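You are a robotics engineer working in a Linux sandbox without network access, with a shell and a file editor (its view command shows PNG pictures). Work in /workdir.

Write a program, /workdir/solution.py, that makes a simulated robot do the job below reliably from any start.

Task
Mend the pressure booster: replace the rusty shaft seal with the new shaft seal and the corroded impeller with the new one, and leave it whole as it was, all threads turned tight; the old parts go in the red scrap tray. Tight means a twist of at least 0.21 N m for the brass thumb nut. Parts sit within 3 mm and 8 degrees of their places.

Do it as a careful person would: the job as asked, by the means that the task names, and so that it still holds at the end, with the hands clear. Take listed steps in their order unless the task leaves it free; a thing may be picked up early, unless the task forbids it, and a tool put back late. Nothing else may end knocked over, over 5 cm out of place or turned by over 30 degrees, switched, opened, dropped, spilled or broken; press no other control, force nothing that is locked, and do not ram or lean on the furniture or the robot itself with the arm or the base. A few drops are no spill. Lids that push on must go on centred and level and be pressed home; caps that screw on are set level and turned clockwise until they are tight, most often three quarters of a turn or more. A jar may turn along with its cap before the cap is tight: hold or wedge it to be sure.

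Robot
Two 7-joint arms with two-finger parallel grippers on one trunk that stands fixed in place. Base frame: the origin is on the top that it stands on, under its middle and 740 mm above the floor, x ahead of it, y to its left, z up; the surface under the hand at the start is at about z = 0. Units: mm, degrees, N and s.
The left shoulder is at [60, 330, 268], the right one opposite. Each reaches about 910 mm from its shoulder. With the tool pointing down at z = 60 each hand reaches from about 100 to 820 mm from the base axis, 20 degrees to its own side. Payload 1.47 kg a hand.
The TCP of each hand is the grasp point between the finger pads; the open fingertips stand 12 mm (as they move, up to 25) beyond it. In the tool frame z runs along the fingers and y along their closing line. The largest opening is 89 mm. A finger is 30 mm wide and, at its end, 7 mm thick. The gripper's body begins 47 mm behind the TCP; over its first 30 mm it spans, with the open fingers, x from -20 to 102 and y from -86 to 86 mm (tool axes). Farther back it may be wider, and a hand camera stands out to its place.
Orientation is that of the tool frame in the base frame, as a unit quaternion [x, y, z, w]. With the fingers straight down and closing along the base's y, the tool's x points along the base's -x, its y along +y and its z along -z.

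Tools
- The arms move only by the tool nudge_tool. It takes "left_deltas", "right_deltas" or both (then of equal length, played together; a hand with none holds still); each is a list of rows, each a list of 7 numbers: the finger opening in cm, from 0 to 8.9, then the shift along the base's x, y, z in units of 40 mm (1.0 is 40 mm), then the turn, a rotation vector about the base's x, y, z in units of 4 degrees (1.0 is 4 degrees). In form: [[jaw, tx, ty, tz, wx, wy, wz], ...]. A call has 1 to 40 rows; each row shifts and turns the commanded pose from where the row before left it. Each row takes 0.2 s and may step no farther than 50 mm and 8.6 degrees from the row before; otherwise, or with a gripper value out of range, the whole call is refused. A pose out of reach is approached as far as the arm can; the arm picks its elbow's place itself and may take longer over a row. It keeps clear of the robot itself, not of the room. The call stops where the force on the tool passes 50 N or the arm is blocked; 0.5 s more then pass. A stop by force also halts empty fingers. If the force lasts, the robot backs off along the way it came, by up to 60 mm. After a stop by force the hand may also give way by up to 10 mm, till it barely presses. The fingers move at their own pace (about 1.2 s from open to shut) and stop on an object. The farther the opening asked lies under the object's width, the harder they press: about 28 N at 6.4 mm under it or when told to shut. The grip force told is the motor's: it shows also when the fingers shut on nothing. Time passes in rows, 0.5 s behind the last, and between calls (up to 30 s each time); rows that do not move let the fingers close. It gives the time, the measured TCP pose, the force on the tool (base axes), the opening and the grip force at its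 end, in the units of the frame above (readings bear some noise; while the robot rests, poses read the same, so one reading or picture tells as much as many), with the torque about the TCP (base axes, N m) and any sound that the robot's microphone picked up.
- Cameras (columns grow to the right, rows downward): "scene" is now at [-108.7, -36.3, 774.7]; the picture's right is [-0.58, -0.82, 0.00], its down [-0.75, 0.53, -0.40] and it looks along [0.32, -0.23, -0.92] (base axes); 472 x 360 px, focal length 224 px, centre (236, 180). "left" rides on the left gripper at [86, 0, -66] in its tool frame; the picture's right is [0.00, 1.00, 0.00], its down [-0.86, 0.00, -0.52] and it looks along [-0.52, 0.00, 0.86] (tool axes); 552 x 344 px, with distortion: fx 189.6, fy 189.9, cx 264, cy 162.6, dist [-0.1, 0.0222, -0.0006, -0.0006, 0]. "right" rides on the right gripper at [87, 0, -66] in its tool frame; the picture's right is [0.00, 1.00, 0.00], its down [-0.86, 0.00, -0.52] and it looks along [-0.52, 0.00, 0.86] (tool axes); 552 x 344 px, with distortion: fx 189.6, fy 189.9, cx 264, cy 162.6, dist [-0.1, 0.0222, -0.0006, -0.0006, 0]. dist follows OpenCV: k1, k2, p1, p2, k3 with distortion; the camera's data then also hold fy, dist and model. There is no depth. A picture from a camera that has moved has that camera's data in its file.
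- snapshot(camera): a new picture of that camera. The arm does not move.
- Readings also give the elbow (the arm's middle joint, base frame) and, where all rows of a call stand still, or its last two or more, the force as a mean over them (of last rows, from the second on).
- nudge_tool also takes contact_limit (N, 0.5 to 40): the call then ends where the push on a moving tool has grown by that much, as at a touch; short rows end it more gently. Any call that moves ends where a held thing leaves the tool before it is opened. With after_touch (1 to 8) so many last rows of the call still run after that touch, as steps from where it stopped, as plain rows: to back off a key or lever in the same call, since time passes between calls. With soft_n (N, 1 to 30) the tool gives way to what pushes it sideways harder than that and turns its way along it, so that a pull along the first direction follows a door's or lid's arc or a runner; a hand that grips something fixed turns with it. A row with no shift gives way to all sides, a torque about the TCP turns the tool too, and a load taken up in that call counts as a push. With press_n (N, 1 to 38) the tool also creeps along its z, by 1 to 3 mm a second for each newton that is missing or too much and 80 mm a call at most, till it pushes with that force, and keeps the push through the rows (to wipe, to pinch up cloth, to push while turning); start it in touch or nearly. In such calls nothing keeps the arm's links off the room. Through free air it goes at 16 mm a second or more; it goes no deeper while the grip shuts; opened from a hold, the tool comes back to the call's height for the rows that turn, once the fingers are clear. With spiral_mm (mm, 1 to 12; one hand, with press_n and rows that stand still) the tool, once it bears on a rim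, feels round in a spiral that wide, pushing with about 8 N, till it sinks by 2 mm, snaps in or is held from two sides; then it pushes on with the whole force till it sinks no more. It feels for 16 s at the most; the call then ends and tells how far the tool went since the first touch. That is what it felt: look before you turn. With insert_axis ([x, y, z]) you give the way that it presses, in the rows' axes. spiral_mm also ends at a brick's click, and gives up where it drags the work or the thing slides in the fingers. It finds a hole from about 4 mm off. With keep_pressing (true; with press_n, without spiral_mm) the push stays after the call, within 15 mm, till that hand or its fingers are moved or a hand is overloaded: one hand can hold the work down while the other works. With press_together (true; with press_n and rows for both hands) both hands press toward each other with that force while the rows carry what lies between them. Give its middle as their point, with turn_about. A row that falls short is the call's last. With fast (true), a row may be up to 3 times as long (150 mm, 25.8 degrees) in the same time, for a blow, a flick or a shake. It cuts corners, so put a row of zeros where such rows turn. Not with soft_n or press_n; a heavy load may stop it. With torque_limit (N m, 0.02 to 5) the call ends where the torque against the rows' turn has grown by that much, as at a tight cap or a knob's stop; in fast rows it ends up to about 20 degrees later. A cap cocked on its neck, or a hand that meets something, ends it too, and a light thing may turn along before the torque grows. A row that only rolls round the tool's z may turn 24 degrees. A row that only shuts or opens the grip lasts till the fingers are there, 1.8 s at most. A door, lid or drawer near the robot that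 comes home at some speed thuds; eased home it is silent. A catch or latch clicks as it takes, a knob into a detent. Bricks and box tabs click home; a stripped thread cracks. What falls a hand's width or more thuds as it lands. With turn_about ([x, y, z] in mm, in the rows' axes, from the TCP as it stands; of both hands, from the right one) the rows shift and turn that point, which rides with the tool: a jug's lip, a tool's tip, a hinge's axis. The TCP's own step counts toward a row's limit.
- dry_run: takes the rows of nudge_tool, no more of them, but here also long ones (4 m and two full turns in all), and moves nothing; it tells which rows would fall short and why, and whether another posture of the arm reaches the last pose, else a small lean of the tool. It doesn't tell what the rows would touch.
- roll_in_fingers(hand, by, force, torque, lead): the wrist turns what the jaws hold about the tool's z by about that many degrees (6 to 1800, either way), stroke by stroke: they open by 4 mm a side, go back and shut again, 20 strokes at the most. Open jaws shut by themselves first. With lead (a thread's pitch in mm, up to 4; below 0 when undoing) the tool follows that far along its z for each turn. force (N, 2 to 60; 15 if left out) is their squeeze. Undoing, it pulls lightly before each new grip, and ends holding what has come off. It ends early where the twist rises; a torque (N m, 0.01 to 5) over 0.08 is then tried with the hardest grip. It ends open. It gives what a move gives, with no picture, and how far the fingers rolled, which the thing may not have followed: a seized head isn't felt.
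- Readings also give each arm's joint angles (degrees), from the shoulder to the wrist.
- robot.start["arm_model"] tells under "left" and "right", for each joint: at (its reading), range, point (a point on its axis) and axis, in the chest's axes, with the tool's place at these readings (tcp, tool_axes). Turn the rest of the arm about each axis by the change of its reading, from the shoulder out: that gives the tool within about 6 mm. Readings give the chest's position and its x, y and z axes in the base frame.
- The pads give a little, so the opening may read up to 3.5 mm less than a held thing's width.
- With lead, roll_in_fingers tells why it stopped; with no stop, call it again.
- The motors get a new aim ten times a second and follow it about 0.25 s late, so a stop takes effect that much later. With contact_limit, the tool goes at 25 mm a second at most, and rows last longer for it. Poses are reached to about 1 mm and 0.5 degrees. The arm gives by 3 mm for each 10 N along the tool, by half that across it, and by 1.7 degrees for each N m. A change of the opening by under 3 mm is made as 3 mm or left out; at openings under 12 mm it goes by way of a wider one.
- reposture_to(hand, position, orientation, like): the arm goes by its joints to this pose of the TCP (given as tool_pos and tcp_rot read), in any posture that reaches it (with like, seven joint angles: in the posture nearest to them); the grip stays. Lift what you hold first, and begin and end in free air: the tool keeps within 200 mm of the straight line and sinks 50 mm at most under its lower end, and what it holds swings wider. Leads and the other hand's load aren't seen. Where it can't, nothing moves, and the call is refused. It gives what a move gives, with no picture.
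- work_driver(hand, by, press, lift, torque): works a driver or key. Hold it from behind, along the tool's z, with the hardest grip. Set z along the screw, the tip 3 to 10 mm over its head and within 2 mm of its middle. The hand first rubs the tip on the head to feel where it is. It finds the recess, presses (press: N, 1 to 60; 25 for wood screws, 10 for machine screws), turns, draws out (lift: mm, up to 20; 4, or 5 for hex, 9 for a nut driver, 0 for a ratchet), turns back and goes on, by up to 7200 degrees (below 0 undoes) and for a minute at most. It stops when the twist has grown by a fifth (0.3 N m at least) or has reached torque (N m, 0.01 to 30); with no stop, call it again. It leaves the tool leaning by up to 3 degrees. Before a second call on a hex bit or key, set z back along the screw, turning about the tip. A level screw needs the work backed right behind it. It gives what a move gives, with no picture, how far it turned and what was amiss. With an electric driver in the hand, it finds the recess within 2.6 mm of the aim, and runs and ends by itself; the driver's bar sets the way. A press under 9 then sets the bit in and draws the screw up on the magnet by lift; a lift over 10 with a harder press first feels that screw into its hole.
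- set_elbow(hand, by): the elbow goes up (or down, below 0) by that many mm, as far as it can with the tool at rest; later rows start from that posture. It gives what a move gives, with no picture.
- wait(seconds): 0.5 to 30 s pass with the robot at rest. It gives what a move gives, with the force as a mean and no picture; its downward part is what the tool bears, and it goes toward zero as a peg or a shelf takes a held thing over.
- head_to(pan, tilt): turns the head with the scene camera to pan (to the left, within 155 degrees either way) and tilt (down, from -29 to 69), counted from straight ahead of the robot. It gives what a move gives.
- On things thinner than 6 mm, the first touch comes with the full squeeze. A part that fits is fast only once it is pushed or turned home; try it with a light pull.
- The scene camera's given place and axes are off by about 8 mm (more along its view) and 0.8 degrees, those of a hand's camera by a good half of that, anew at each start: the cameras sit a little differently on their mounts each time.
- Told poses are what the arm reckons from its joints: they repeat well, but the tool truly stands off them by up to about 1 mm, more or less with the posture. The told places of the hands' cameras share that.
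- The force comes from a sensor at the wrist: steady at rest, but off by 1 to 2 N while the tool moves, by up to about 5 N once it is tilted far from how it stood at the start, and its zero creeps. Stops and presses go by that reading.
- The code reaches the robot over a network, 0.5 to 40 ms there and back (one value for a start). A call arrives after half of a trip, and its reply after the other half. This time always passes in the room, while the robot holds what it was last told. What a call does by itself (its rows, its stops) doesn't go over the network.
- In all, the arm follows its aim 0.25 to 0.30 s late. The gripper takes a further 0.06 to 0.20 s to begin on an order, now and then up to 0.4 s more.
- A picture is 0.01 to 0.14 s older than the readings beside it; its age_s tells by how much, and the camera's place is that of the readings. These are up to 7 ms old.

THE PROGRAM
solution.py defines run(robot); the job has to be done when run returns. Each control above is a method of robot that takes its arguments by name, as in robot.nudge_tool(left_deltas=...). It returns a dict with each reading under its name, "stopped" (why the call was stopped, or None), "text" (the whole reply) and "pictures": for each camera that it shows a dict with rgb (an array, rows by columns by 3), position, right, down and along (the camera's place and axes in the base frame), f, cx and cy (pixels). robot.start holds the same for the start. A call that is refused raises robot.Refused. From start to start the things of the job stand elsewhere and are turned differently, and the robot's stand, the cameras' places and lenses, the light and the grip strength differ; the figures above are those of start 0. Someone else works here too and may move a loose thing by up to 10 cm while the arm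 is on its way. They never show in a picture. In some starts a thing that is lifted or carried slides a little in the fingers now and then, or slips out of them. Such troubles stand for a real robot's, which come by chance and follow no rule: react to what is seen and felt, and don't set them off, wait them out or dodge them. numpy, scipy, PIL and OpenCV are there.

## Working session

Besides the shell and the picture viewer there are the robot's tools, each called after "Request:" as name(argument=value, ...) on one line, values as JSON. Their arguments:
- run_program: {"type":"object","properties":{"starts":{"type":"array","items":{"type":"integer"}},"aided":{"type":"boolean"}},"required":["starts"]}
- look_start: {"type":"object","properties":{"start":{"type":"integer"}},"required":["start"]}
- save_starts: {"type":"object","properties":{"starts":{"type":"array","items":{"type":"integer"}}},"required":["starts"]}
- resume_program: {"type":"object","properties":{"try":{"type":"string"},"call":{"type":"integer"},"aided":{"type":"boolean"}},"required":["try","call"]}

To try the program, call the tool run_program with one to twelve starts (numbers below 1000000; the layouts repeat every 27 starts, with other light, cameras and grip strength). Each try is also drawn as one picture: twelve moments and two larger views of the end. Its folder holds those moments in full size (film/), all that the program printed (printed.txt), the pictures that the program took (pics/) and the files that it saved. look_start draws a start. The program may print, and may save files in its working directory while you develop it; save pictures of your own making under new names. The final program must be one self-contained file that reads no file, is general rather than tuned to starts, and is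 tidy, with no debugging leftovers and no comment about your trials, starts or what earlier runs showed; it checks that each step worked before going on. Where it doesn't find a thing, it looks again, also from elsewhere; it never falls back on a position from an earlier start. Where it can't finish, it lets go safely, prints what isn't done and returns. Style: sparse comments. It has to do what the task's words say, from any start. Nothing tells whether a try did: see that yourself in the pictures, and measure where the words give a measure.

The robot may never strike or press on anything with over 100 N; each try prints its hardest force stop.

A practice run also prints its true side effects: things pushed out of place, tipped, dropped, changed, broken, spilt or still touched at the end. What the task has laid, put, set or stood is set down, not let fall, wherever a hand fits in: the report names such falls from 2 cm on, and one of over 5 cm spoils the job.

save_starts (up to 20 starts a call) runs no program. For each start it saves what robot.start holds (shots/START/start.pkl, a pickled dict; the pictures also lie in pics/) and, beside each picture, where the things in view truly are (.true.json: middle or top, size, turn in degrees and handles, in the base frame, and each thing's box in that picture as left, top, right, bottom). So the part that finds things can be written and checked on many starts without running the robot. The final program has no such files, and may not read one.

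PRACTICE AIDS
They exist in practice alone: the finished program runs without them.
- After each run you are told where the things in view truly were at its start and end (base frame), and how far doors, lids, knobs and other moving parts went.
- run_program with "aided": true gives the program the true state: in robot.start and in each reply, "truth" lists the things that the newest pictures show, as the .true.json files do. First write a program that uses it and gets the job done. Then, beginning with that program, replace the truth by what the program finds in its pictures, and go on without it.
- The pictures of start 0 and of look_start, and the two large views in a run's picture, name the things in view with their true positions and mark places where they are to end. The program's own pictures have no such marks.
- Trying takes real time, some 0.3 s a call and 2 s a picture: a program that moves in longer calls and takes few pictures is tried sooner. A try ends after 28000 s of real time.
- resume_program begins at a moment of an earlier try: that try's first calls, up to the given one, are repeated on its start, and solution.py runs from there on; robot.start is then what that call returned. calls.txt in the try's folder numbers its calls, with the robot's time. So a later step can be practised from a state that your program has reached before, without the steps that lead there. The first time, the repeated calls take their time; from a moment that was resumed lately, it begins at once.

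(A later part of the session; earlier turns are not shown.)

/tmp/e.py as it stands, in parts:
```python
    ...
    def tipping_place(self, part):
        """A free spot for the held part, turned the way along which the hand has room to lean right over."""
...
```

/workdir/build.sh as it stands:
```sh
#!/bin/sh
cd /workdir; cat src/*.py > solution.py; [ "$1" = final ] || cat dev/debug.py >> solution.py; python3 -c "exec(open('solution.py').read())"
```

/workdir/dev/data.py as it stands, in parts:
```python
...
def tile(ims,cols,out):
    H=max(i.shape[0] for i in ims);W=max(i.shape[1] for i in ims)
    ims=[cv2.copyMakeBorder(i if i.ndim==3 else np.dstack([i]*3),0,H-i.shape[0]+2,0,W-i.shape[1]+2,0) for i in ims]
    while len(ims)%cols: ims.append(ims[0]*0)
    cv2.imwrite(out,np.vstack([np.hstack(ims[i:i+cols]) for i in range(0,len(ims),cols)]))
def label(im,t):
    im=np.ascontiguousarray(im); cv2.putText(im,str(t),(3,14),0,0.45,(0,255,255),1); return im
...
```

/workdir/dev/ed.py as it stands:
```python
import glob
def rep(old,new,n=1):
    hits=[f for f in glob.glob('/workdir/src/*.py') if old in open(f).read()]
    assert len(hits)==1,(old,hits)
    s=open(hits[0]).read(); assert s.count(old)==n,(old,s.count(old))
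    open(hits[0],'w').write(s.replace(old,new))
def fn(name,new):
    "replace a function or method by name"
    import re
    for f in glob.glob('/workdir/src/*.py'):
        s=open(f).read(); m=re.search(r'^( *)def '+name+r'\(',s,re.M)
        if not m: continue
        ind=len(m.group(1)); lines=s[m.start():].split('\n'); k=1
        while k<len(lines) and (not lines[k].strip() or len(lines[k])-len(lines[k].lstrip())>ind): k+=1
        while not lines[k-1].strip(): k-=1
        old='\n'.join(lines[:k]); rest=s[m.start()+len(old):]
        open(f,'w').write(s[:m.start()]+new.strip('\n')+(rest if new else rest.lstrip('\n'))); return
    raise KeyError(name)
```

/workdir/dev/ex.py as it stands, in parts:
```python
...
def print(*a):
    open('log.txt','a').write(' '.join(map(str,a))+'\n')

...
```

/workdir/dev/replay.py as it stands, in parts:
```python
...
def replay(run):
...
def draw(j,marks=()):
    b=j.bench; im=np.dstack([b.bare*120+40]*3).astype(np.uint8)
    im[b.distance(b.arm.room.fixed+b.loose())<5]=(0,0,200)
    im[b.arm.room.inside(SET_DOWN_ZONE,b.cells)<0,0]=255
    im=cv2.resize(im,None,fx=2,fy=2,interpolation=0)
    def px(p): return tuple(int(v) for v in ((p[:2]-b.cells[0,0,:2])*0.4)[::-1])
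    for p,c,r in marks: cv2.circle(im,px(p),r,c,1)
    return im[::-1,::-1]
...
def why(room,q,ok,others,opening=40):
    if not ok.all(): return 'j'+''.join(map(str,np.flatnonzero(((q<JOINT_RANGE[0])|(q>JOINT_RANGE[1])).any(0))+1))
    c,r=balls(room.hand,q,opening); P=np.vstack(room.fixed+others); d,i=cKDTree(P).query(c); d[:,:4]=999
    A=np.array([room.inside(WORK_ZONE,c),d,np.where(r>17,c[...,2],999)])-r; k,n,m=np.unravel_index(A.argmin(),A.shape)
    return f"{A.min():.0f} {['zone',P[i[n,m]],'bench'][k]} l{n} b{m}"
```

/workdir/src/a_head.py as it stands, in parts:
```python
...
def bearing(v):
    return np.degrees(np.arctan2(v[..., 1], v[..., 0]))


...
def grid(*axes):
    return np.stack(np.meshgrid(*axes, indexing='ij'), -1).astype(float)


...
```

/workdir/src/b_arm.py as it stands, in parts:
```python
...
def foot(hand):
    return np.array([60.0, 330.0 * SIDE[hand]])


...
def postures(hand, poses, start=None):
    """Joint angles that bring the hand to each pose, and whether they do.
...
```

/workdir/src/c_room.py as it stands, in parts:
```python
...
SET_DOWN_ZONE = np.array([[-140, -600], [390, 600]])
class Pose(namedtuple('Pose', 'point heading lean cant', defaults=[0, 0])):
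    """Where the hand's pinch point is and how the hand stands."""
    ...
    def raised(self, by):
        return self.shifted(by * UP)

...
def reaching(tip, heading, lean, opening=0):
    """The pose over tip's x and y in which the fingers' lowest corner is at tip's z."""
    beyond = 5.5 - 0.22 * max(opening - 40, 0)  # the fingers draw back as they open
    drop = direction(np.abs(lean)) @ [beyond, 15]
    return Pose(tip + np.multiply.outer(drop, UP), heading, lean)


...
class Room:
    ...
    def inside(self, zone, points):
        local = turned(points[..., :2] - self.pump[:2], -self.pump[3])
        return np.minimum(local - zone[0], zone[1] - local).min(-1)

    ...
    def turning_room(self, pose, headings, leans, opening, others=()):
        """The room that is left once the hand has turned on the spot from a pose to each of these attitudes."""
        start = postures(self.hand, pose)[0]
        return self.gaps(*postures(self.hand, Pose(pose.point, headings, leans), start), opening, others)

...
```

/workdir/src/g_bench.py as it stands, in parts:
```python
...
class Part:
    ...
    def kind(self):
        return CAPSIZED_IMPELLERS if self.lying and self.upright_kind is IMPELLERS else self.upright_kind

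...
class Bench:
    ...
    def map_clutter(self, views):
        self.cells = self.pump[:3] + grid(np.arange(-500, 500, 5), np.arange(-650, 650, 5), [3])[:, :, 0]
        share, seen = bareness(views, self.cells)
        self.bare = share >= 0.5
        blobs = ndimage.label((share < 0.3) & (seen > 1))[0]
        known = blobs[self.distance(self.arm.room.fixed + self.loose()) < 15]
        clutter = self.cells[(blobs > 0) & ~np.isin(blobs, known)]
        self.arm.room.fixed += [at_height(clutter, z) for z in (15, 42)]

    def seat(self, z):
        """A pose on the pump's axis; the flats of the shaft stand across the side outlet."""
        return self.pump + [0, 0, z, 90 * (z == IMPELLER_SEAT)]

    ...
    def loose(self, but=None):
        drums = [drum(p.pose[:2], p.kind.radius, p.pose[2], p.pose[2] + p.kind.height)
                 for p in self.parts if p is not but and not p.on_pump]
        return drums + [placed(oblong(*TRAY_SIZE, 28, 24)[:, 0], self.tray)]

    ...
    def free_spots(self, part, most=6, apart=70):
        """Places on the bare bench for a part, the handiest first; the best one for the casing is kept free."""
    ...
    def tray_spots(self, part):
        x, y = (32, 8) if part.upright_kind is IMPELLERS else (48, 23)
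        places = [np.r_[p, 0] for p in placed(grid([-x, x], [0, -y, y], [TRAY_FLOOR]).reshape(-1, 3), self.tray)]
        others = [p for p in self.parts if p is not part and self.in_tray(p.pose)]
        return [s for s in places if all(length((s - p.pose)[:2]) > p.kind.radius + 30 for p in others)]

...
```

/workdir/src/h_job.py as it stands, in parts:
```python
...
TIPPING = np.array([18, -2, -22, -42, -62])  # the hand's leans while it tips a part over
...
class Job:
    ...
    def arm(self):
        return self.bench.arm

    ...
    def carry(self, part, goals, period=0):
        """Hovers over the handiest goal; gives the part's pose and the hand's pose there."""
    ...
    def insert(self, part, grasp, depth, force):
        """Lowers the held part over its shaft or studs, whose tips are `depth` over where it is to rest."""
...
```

```bash
cd /workdir; ./at 042_start209 2 16 18 200; echo; cat dev/replay.py; cat dev/plan_test.py
```

```text
137 set_down.touch 389.9 [178.1 145.2 26.2] F [0.0 0.0 0.7] Tz 0.00 gap 25.7 N16 STOP9 touch; the commanded pose now lies on the row's line as far along as the tool got
 # nut [178 145 8] -169 0
138 set_down.release 391.1 [178.1 145.2 26.2] F [0.1 -0.2 0.7] Tz 0.01 gap 39.3 N0
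139 set_down.rise 394.1 [179.1 145.0 368.8] F [-0.2 -0.2 0.3] Tz 0.00 gap 39.3 N0
 > free_spots casing [347.9 -149.9] [327.9 -219.9] [427.9 -459.9] [57.9 -619.9]
140 take_up.pick 395.4 [178.9 145.2 369.2] F [-0.3 -0.2 0.4] Tz 0.00 gap 51.2 N0
141 hover.travel.swing_to 398.1 [147.6 -120.2 369.0] F [-0.4 -0.3 0.2] Tz 0.00 gap 51.2 N0
 > approach casing True (54 0)
143 pick.descend 402.4 [147.9 -120.0 276.9] F [-0.3 -0.3 0.5] Tz 0.00 gap 51.2 N0
144 pick.settle 403.4 [147.9 -120.0 225.7] F [-0.3 -0.2 0.6] Tz 0.00 gap 51.2 N0
145 take_up.pick 405.8 [147.9 -119.8 193.6] F [-0.2 0.0 0.6] Tz 0.01 gap 51.2 N0
146 pick.grip 407.7 [147.9 -119.8 193.6] F [-0.2 0.0 0.9] Tz 0.00 gap 38.1 N16
147 take_up.pick 412.5 [148.6 -120.3 277.6] F [0.1 -0.2 -3.9] Tz -0.01 gap 38.1 N16
 # booster casing [147 -120 236] -90 0
148 pick.rise 413.3 [147.1 -120.5 300.7] F [-0.1 -0.2 -3.7] Tz 0.00 gap 38.1 N17
 # booster casing [146 -121 259] -90 0
149 hover.travel.swing_to 414.9 [348.1 -150.7 300.5] F [-0.4 -0.1 -3.7] Tz -0.01 gap 38.1 N16
 # booster casing [347 -150 259] -110 0
151 set_down.slide.look SNAP
 # corroded impeller [148 -120 149] -90 0
 > slide casing -0.5 -0.1
152 put_aside.set_down 416.8 [347.7 -149.0 127.1] F [-0.5 -0.5 -3.3] Tz 0.01 gap 38.1 N17
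 # booster casing [346 -149 85] -110 0
153 put_aside.set_down 419.1 [347.6 -150.4 95.6] F [-0.4 -0.3 0.8] Tz 0.01 gap 38.8 N15 STOP9 touch; the commanded pose now lies on the row's line as far along as the tool got
 # booster casing [343 -152 40] -113 0
PRINT While taking the casing off: the casing did not come down on its place.
154 let_go.rise 427.9 [348.8 -150.0 302.5] F [-0.2 -0.3 -3.7] Tz -0.01 gap 38.4 N15
 # booster casing [344 -152 247] -113 1
 > free_spots casing [427.9 -459.9] [57.9 -619.9]
155 hover.travel.swing_to 429.8 [427.6 -461.2 300.6] F [0.0 -0.1 -4.0] Tz 0.00 gap 38.4 N16
 # booster casing [424 -459 245] -163 1
157 set_down.slide.look SNAP
 # booster casing [424 -458 246] -163 1
 # rusty shaft seal [148 -120 128] -90 0
 > slide casing 13.1 -3.5
158 let_go.set_down 431.7 [428.8 -458.9 140.2] F [-0.3 -0.5 -3.5] Tz -0.01 gap 38.4 N15
 # booster casing [425 -456 84] -162 1
159 let_go.set_down 434.1 [427.1 -459.6 102.1] F [-0.2 -0.2 -3.4] Tz 0.00 gap 38.4 N14
 # booster casing [423 -457 46] -162 1
160 set_down.touch 436.1 [427.3 -459.6 95.9] F [-0.3 -0.1 -2.2] Tz 0.00 gap 38.1 N16 STOP8 touch; the commanded pose now lies on the row's line as far along as the tool got
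 # booster casing [423 -457 40] -161 0
161 set_down.release 437.3 [427.4 -459.6 95.9] F [-0.2 -0.1 0.4] Tz 0.01 gap 51.2 N0
162 set_down.rise 439.9 [427.7 -460.5 368.4] F [0.3 -0.1 0.3] Tz 0.00 gap 51.2 N0
163 fetch.pick 441.1 [427.9 -460.3 368.9] F [0.1 -0.3 0.4] Tz 0.00 gap 33.2 N0
164 hover.travel.swing_to 444.6 [147.7 -120.0 369.0] F [-0.2 -0.2 0.7] Tz 0.01 gap 33.2 N0
 > approach old impeller True (0 0)
166 pick.descend 450.8 [148.2 -120.1 228.8] F [0.2 -0.1 0.4] Tz 0.00 gap 33.2 N0
167 pick.settle 451.8 [147.8 -120.0 193.3] F [0.3 0.1 0.8] Tz 0.01 gap 33.2 N0
168 fetch.pick 453.4 [147.7 -119.7 172.9] F [0.0 -0.3 0.5] Tz 0.00 gap 33.2 N0
169 pick.grip 455.6 [147.9 -119.7 173.0] F [0.1 -0.3 0.6] Tz 0.01 gap 20.1 N16
 # corroded impeller [148 -120 149] -91 0
170 fetch.pick 456.9 [147.8 -119.8 190.2] F [0.1 -0.2 0.6] Tz -0.01 gap 14.8 N0 STOP5 the held thing left the tool
PRINT While scrapping the corroded impeller: the old impeller slipped out of the fingers.
171 recover.let_go 458.1 [147.8 -119.9 190.3] F [0.1 -0.1 0.3] Tz 0.00 gap 36.0 N0

"replays a run's survey offline: j=replay('028_start69')"
import sys,time; sys.path.insert(0,'/workdir/dev')
from data import *
exec(src())
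np.set_printoptions(precision=0,suppress=True,linewidth=200)
class FA:
    shortfalls=0
    def can_go(s,*a): return True
    def hover(s,p,l=0): s.last=p; return True
def replay(run):
    k=int(run.split('start')[1])%27; S=[s for s in snaps(run) if 'survey' in s['where'] and s['cam']!='scene']
    V=[View(pic(s['file'])) for s in S]; n=sum('find_pump' in s['where'] for s in S)
    j=Job(type("R",(),{"Refused":KeyError})); b=j.bench
    def fp():
        mount,b.pump=calibrate(V[:n],np.array([*LAY[k]['pump'][:2],0,0.]))
        for v in V: v.remount(mount)
        near,far=sorted(SIDE,key=lambda h:length(foot(h)-b.pump[:2]))
        q=postures(far,Pose(at_height(foot(far)+[330,0],480),-90*SIDE[far]))[0]
        b.arm=FA(); b.arm.hand=near; b.arm.room=Room(near,b.pump,balls(far,q,89)); return V[:n]
    b.find_pump=fp; b.look_round=lambda:[V[n:]]
    b.head_views=lambda:[View(pic(f)) for f in files('runs/'+run,'scene',True)]
    b.survey(); return j
def draw(j,marks=()):
    b=j.bench; im=np.dstack([b.bare*120+40]*3).astype(np.uint8)
    im[b.distance(b.arm.room.fixed+b.loose())<5]=(0,0,200)
    im[b.arm.room.inside(SET_DOWN_ZONE,b.cells)<0,0]=255
    im=cv2.resize(im,None,fx=2,fy=2,interpolation=0)
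    def px(p): return tuple(int(v) for v in ((p[:2]-b.cells[0,0,:2])*0.4)[::-1])
    for p,c,r in marks: cv2.circle(im,px(p),r,c,1)
    return im[::-1,::-1]
if __name__=='__main__':
    ims=[]
    for run in sys.argv[1:]:
        j=replay(run); b=j.bench; M=[]
        for part in b.nuts+[b.casing]:
            t=time.time(); F=b.free_spots(part); t=time.time()-t
            print(run,part.name,'%.1fs'%t,*[f"{s[:2]}:{j.costs(part,s,TURNS,[0]).min():.0f}" for s in F])
            part.hold=0,0
            try: part.pose=j.carry(part,F)[0]; M.append((part.pose,(0,255,0),int(part.kind.radius*.4)))
            except Failed as e: print(e)
        ims.append(label(draw(j,M),run))
    tile(ims,2,'/workdir/v/a.png')
def why(room,q,ok,others,opening=40):
    if not ok.all(): return 'j'+''.join(map(str,np.flatnonzero(((q<JOINT_RANGE[0])|(q>JOINT_RANGE[1])).any(0))+1))
    c,r=balls(room.hand,q,opening); P=np.vstack(room.fixed+others); d,i=cKDTree(P).query(c); d[:,:4]=999
    A=np.array([room.inside(WORK_ZONE,c),d,np.where(r>17,c[...,2],999)])-r; k,n,m=np.unravel_index(A.argmin(),A.shape)
    return f"{A.min():.0f} {['zone',P[i[n,m]],'bench'][k]} l{n} b{m}"
import sys,time; sys.path.insert(0,'/workdir/dev')
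from data import *
exec(src())
class FA:
    shortfalls=0
    def can_go(s,*a): return True
    def hover(s,p,l=0): s.last=p; return True
def setup(k):
    L=LAY[k]; j=Job(type("R",(),{"Refused":KeyError})); b=j.bench; b.pump=np.r_[L['pump'][:2],0,180*(k in(3,4,15,24))]
    near,far=sorted(SIDE,key=lambda h:length(foot(h)-b.pump[:2]))
    q=postures(far,Pose(at_height(foot(far)+[330,0],480),-90*SIDE[far]))[0]
    b.arm=FA(); b.arm.hand=near; b.arm.room=Room(near,b.pump,balls(far,q,89))
    b.tray=np.r_[L['tray'][:2],0,L['tray'][-1]+90]
    b.seal=Part('seal',SEALS,SEAL,None,1,np.r_[L['seal'][:2],0,0]); b.imp=Part('imp',IMPELLERS,*impeller_shapes('brass'),1,np.r_[L['imp'][:2],0,L['imp'][-1]])
    b.oi=Part('oi',IMPELLERS,*impeller_shapes('brass'),1,b.seat(139)); b.os=Part('os',SEALS,SEAL,None,1,b.seat(117))
    b.studs=[np.r_[x,0] for x in placed(at_height(STUDS,NUT_SEAT),b.pump)]
    lf=np.r_[L['leaf'][:2]-60*direction(L['leaf'][2]+90),0,L['leaf'][2]+90]
    b.arm.room.fixed.append(placed(np.vstack([on_leaflet(block((-64,-212,0),(265,212,0))),block((-32,-212,0),(165,212,0))]),lf))
    b.parts=[b.seal,b.imp,b.oi,b.os]; return j,b
if __name__=='__main__':
  for k in map(int,sys.argv[1:]) if sys.argv[1:] else range(27):
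    j,b=setup(k); out=[]; t=time.time()
    def cl(p,pose): return int(b.arm.room.clearance(b.arm.last,p.kind.width+12,b.loose(p),lift_from(pose))[0])
    for p in (b.oi,b.os):
        if j.approach(p,b.tray_spots(p),0,LEANS): p.pose,g=j.carry(p,b.tray_spots(p)); out.append(f'{p.name} {p.hold[1]}/{cl(p,p.pose)}')
        else: out.append(p.name+' NO')
    for p,z in((b.seal,117),(b.imp,139)):
        if j.approach(p,[b.seat(z)+[0,0,0,90]],p.shapes[-1].period,(0,10)): out.append(f'{p.name} {p.hold[1]}/{cl(p,p.pose)}')
        elif j.approach(p,[np.r_[300,y*SIDE[b.arm.hand],0,0] for y in (0,250)],0,LEANS): out.append(f'{p.name} via {p.hold[1]}/{cl(p,p.pose)}')
        else: out.append(p.name+' NO')
        p.pose=b.seat(z)
    nut=Part('nut',NUTS,NUT,None,1)
    out.append(' '.join('%d/%d'%(m.lean,a) for m,a in [j.reach_stud(j.strokes(nut,x)) for x in b.studs]))
    print(k,*out,'%.0fs'%(time.time()-t),sep=' | ')
```

```bash
cd /workdir; cat > dev/tip_test.py <<'EOF'
import sys; sys.path.insert(0,'/workdir/dev')
from replay import *
ims=[]
for run in sys.argv[1:]:
    j=replay(run); b=j.bench; M=[]; out=[]
    for part in b.nuts+[b.casing]:
        part.hold=0,0; part.pose=j.carry(part,b.free_spots(part))[0]
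    for p in (b.old_impeller,b.old_seal): p.pose=b.tray_spots(p)[0]
    for p,z,c in ((b.new_seal,117,(0,255,0)),(b.new_impeller,139,(0,255,255))):
        p.lying=True; p.hold=0,0; n=len(b.free_spots(p,150,35)); t=time.time()
        try: s=j.tipping_place(p); out.append(f'{p.name} {n} {s}'); M.append((s,c,int(p.kind.radius*.4)))
        except Failed: out.append(f'{p.name} {n} NONE')
        p.lying=False; p.pose=b.seat(z)
    print(run,int(run.split('start')[1])%27,*out,sep=' | ',flush=True)
    ims.append(label(draw(j,M),run))
tile(ims,3,'/workdir/v/a.png')
EOF
(python3 dev/tip_test.py $(ls runs | grep ^040_) > /tmp/t1 2>&1 &) ; timeout 560 python3 dev/tip_test.py $(ls runs | grep ^042_); sleep 10; cat /tmp/t1
```

```text
042_start190 | 1 | new seal 87 [ 468. -356.    0.   71.] | new impeller 45 [ 333. -406.    0.   44.]
042_start193 | 4 | new seal 46 [282.  14.   0.  65.] | new impeller 25 [-178.  474.    0.   89.]
042_start200 | 11 | new seal 94 [ 409. -430.    0.  104.] | new impeller 59 [ 299. -465.    0.   30.]
042_start201 | 12 | new seal 98 [ 258. -105.    0.   94.] | new impeller 57 [ 278. -225.    0.  -64.]
042_start203 | 14 | new seal 88 [ 304. -405.    0.   73.] | new impeller 44 [ 289. -405.    0.   72.]
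042_start204 | 15 | new seal 27 NONE | new impeller 11 NONE
042_start206 | 17 | new seal 92 [ 233.   15.    0. -151.] | new impeller 46 [248. 720.   0. -11.]
042_start207 | 18 | new seal 47 [ 196.  -49.    0. -160.] | new impeller 15 [391. 176.   0.  50.]
042_start208 | 19 | new seal 57 [137. 560.   0. -19.] | new impeller 40 [137. 560.   0. -19.]
042_start209 | 20 | new seal 79 [ 458. -370.    0.   99.] | new impeller 38 [ 458. -410.    0.   79.]
042_start210 | 21 | new seal 80 [ 297. -346.    0.   86.] | new impeller 44 [ 427. -406.    0.   93.]
042_start211 | 22 | new seal 89 [269.  10.   0. -77.] | new impeller 50 [ 434. -435.    0.   89.]
040_start162 | 0 | new seal 76 [ 442. -411.    0.   78.] | new impeller 35 [ 457. -411.    0.   78.]
040_start164 | 2 | new seal 100 [ 92. 616.   0.  24.] | new impeller 59 [ 182.  -64.    0. -163.]
040_start165 | 3 | new seal 65 [ 221.  -90.    0. -189.] | new impeller 36 [ 186.  -90.    0. -193.]
040_start167 | 5 | new seal 103 [ 194.  -45.    0. -160.] | new impeller 59 [214. 685.   0. -23.]
040_start168 | 6 | new seal 79 [ 463. -374.    0.   69.] | new impeller 42 [ 458. -409.    0.   79.]
040_start169 | 7 | new seal 78 [ 288. -445.    0.   48.] | new impeller 48 [ 413. -465.    0.   84.]
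040_start170 | 8 | new seal 39 [119. 569.   0. -14.] | new impeller 23 [134. 579.   0.  -1.]
040_start171 | 9 | new seal 83 [247. 504.   0. -47.] | new impeller 52 [247. 499.   0. -48.]
040_start172 | 10 | new seal 85 [285. -10.   0. -50.] | new impeller 43 [ 375. -200.    0.  -68.]
040_start175 | 13 | new seal 84 [ 468. -365.    0.   70.] | new impeller 46 [ 283. -455.    0.   46.]
040_start178 | 16 | new seal 77 [ 433. -365.    0.  100.] | new impeller 34 [ 378. -455.    0.   99.]
040_start186 | 24 | new seal 58 [227.  -4.   0. 153.] | new impeller 36 [267. -24.   0. 116.]
```

```bash
cd /workdir; cat > /tmp/t.py <<'EOF'
import sys; sys.path.insert(0,'/workdir/dev')
from replay import *
run='042_start204'
j=replay(run); b=j.bench; M=[]; arm=b.arm
for part in b.nuts+[b.casing]:
    part.hold=0,0; part.pose=j.carry(part,b.free_spots(part))[0]; print(part.name,part.pose)
for p in (b.old_impeller,b.old_seal): p.pose=b.tray_spots(p)[0]
for part,z,c in ((b.new_seal,117,(0,255,0)),(b.new_impeller,139,(0,255,255))):
    part.lying=True; part.hold=0,0; others=b.loose(part)
    for spot in b.free_spots(part,150,35):
        M.append((spot,c,3))
        headings = bearing(spot[:2] - foot(arm.hand)) + np.arange(-135, 136, 15)
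        turns, leans = grid(headings, TIPPING).reshape(-1, 2).T
        lifted = reaching(spot[:3], turns, TIPPING[0]).raised(8)
        gaps = arm.room.turning_room(lifted, turns, leans, part.opening, others).reshape(len(headings),-1).min(1)
        i=gaps.argmax(); q,ok=postures(arm.hand,Pose(lifted.point,turns,leans),postures(arm.hand,lifted)[0])
        if part is b.new_impeller or spot[1]>-500: print(part.name,spot[:2],'%.0f'%gaps[i],[(int(headings[k]),why(arm.room,q[5*k:5*k+5],ok[5*k:5*k+5],others,part.opening)) for k in np.argsort(-gaps) if ok[5*k:5*k+5].all()][:2])
    part.lying=False; part.pose=b.seat(z)
cv2.imwrite('v/a.png',cv2.resize(draw(j,M),None,fx=2,fy=2))
EOF
python3 /tmp/t.py
```

```text
nut [ 278. -214.    0.   30.]
nut [283.  51.   0.  60.]
nut [  63. -599.    0.  270.]
casing [ 213. -594.    0.  300.]
new seal [233.  46.] 8 [(185, '8 [184. -11. 112.] l0 b44'), (170, '4 [272.  60.  15.] l4 b24')]
new seal [ 283. -149.] 7 [(99, '7 [ 219. -114.  108.] l0 b43'), (-20, '-38 [ 88. -79. 127.] l4 b18')]
new seal [ 278. -444.] -1 [(-102, '-20 [ 251. -558.   80.] l0 b49'), (-117, '-20 [ 225. -543.   80.] l0 b49')]
new seal [283. -14.] 7 [(114, '7 [373. -59.  42.] l4 b27'), (-50, '6 [284.  37.  15.] l4 b37')]
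new seal [283. 221.] 11 [(112, '11 [378. 191.  42.] l4 b26'), (127, '2 [378. 156.  42.] l4 b31')]
new seal [ 283. -479.] -1 [(-108, '-19 [ 242. -589.   80.] l0 b49'), (-93, '-21 [ 273. -594.   80.] l0 b49')]
new seal [283. 156.] 13 [(110, '13 [378. 121.  42.] l4 b26'), (125, '4 [378.  71.  42.] l4 b31')]
new impeller [ 268. -444.] -1 [(-118, '-19 [ 210. -542.   80.] l0 b49'), (-103, '-20 [ 239. -558.   80.] l0 b49')]
new impeller [  -2. -559.] -1 [(-180, '-27 [ 141. -573.   80.] l4 b45'), (-30, '-46 [-164. -405.  184.] l4 b16')]
new impeller [ -27. -619.] 0 [(-151, '0 [ 149. -554.   80.] l4 b19'), (-61, '-41 [-148. -391.  157.] l4 b17')]
new impeller [-152. -624.] -1 [(-185, '-2 [-102. -714.   42.] l4 b39'), (-200, '-7 zone l4 b17')]
new impeller [-187. -624.] -15 [(-145, '-19 [-108. -534.   75.] l4 b31'), (-190, '-20 zone l0 b49')]
new impeller [ -27. -584.] -1 [(-168, '-13 [ 146. -560.   80.] l4 b19'), (-48, '-33 [-113. -471.   89.] l4 b45')]
new impeller [-117. -634.] -1 [(-180, '-5 [ -62. -714.   42.] l4 b39'), (-195, '-7 [ -82. -714.   42.] l4 b38')]
new impeller [ -62. -634.] -1 [(-201, '-21 zone l4 b17'), (23, '-40 zone l4 b17')]
new impeller [ -87. -609.] -1 []
new impeller [ -22. -654.] -1 [(-194, '-10 [  18. -724.   42.] l4 b38'), (-14, '-13 zone l4 b17')]
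new impeller [-212. -649.] -13 [(-145, '-29 zone l0 b17'), (-190, '-45 zone l0 b49')]
```

View /workdir/v/a.png

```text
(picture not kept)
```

```bash
cd /workdir; cat > /tmp/e.py <<'EOF'
import sys; sys.path.insert(0,'dev')
from ed import *
rep("""        blobs = ndimage.label((share < 0.3) & (seen > 1))[0]
""","""        on_bench = self.arm.room.inside(SET_DOWN_ZONE, self.cells) > -45
        blobs = ndimage.label((share < 0.3) & (seen > 1) & on_bench)[0]
""")
EOF
python3 /tmp/e.py; python3 /tmp/t.py | head -14; python3 dev/tip_test.py 042_start204 042_start193 040_start165
```

```text
nut [ 278. -214.    0.   30.]
nut [283.  51.   0.  60.]
nut [  63. -599.    0.  270.]
casing [ 213. -594.    0.  300.]
new seal [233.  46.] 8 [(185, '8 [184. -11. 112.] l0 b44'), (170, '4 [272.  60.  15.] l4 b24')]
new seal [ 283. -149.] 7 [(99, '7 [ 219. -114.  108.] l0 b43'), (-20, '-38 [ 88. -79. 127.] l4 b18')]
new seal [ 278. -444.] -1 [(-102, '-20 [ 251. -558.   80.] l0 b49'), (-117, '-20 [ 225. -543.   80.] l0 b49')]
new seal [283. -14.] 9 [(114, '9 [219. -45. 104.] l1 b40'), (129, '7 [216. -39. 104.] l0 b40')]
new seal [283. 221.] 19 [(172, '19 bench l4 b47'), (157, '19 bench l4 b47')]
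new seal [ 283. -479.] -1 [(-108, '-19 [ 242. -589.   80.] l0 b49'), (-93, '-21 [ 273. -594.   80.] l0 b49')]
new seal [283. 156.] 19 [(185, '19 bench l4 b47'), (170, '19 bench l4 b47')]
new impeller [ 268. -444.] -1 [(-118, '-19 [ 210. -542.   80.] l0 b49'), (-103, '-20 [ 239. -558.   80.] l0 b49')]
new impeller [  -2. -559.] -1 [(-180, '-27 [ 141. -573.   80.] l4 b45'), (-30, '-46 [-164. -405.  184.] l4 b16')]
new impeller [ -27. -619.] 0 [(-151, '0 [ 149. -554.   80.] l4 b19'), (-61, '-41 [-148. -391.  157.] l4 b17')]
042_start204 | 15 | new seal 27 [283. 156.   0. 185.] | new impeller 11 NONE
042_start193 | 4 | new seal 46 [ 262. -136.    0. -187.] | new impeller 25 [ 267. -171.    0. -188.]
040_start165 | 3 | new seal 65 [ 221.  -90.    0. -189.] | new impeller 36 [ 186.  -90.    0. -193.]
```

```bash
cd /workdir; ./build.sh
```

```text
(no output)
```

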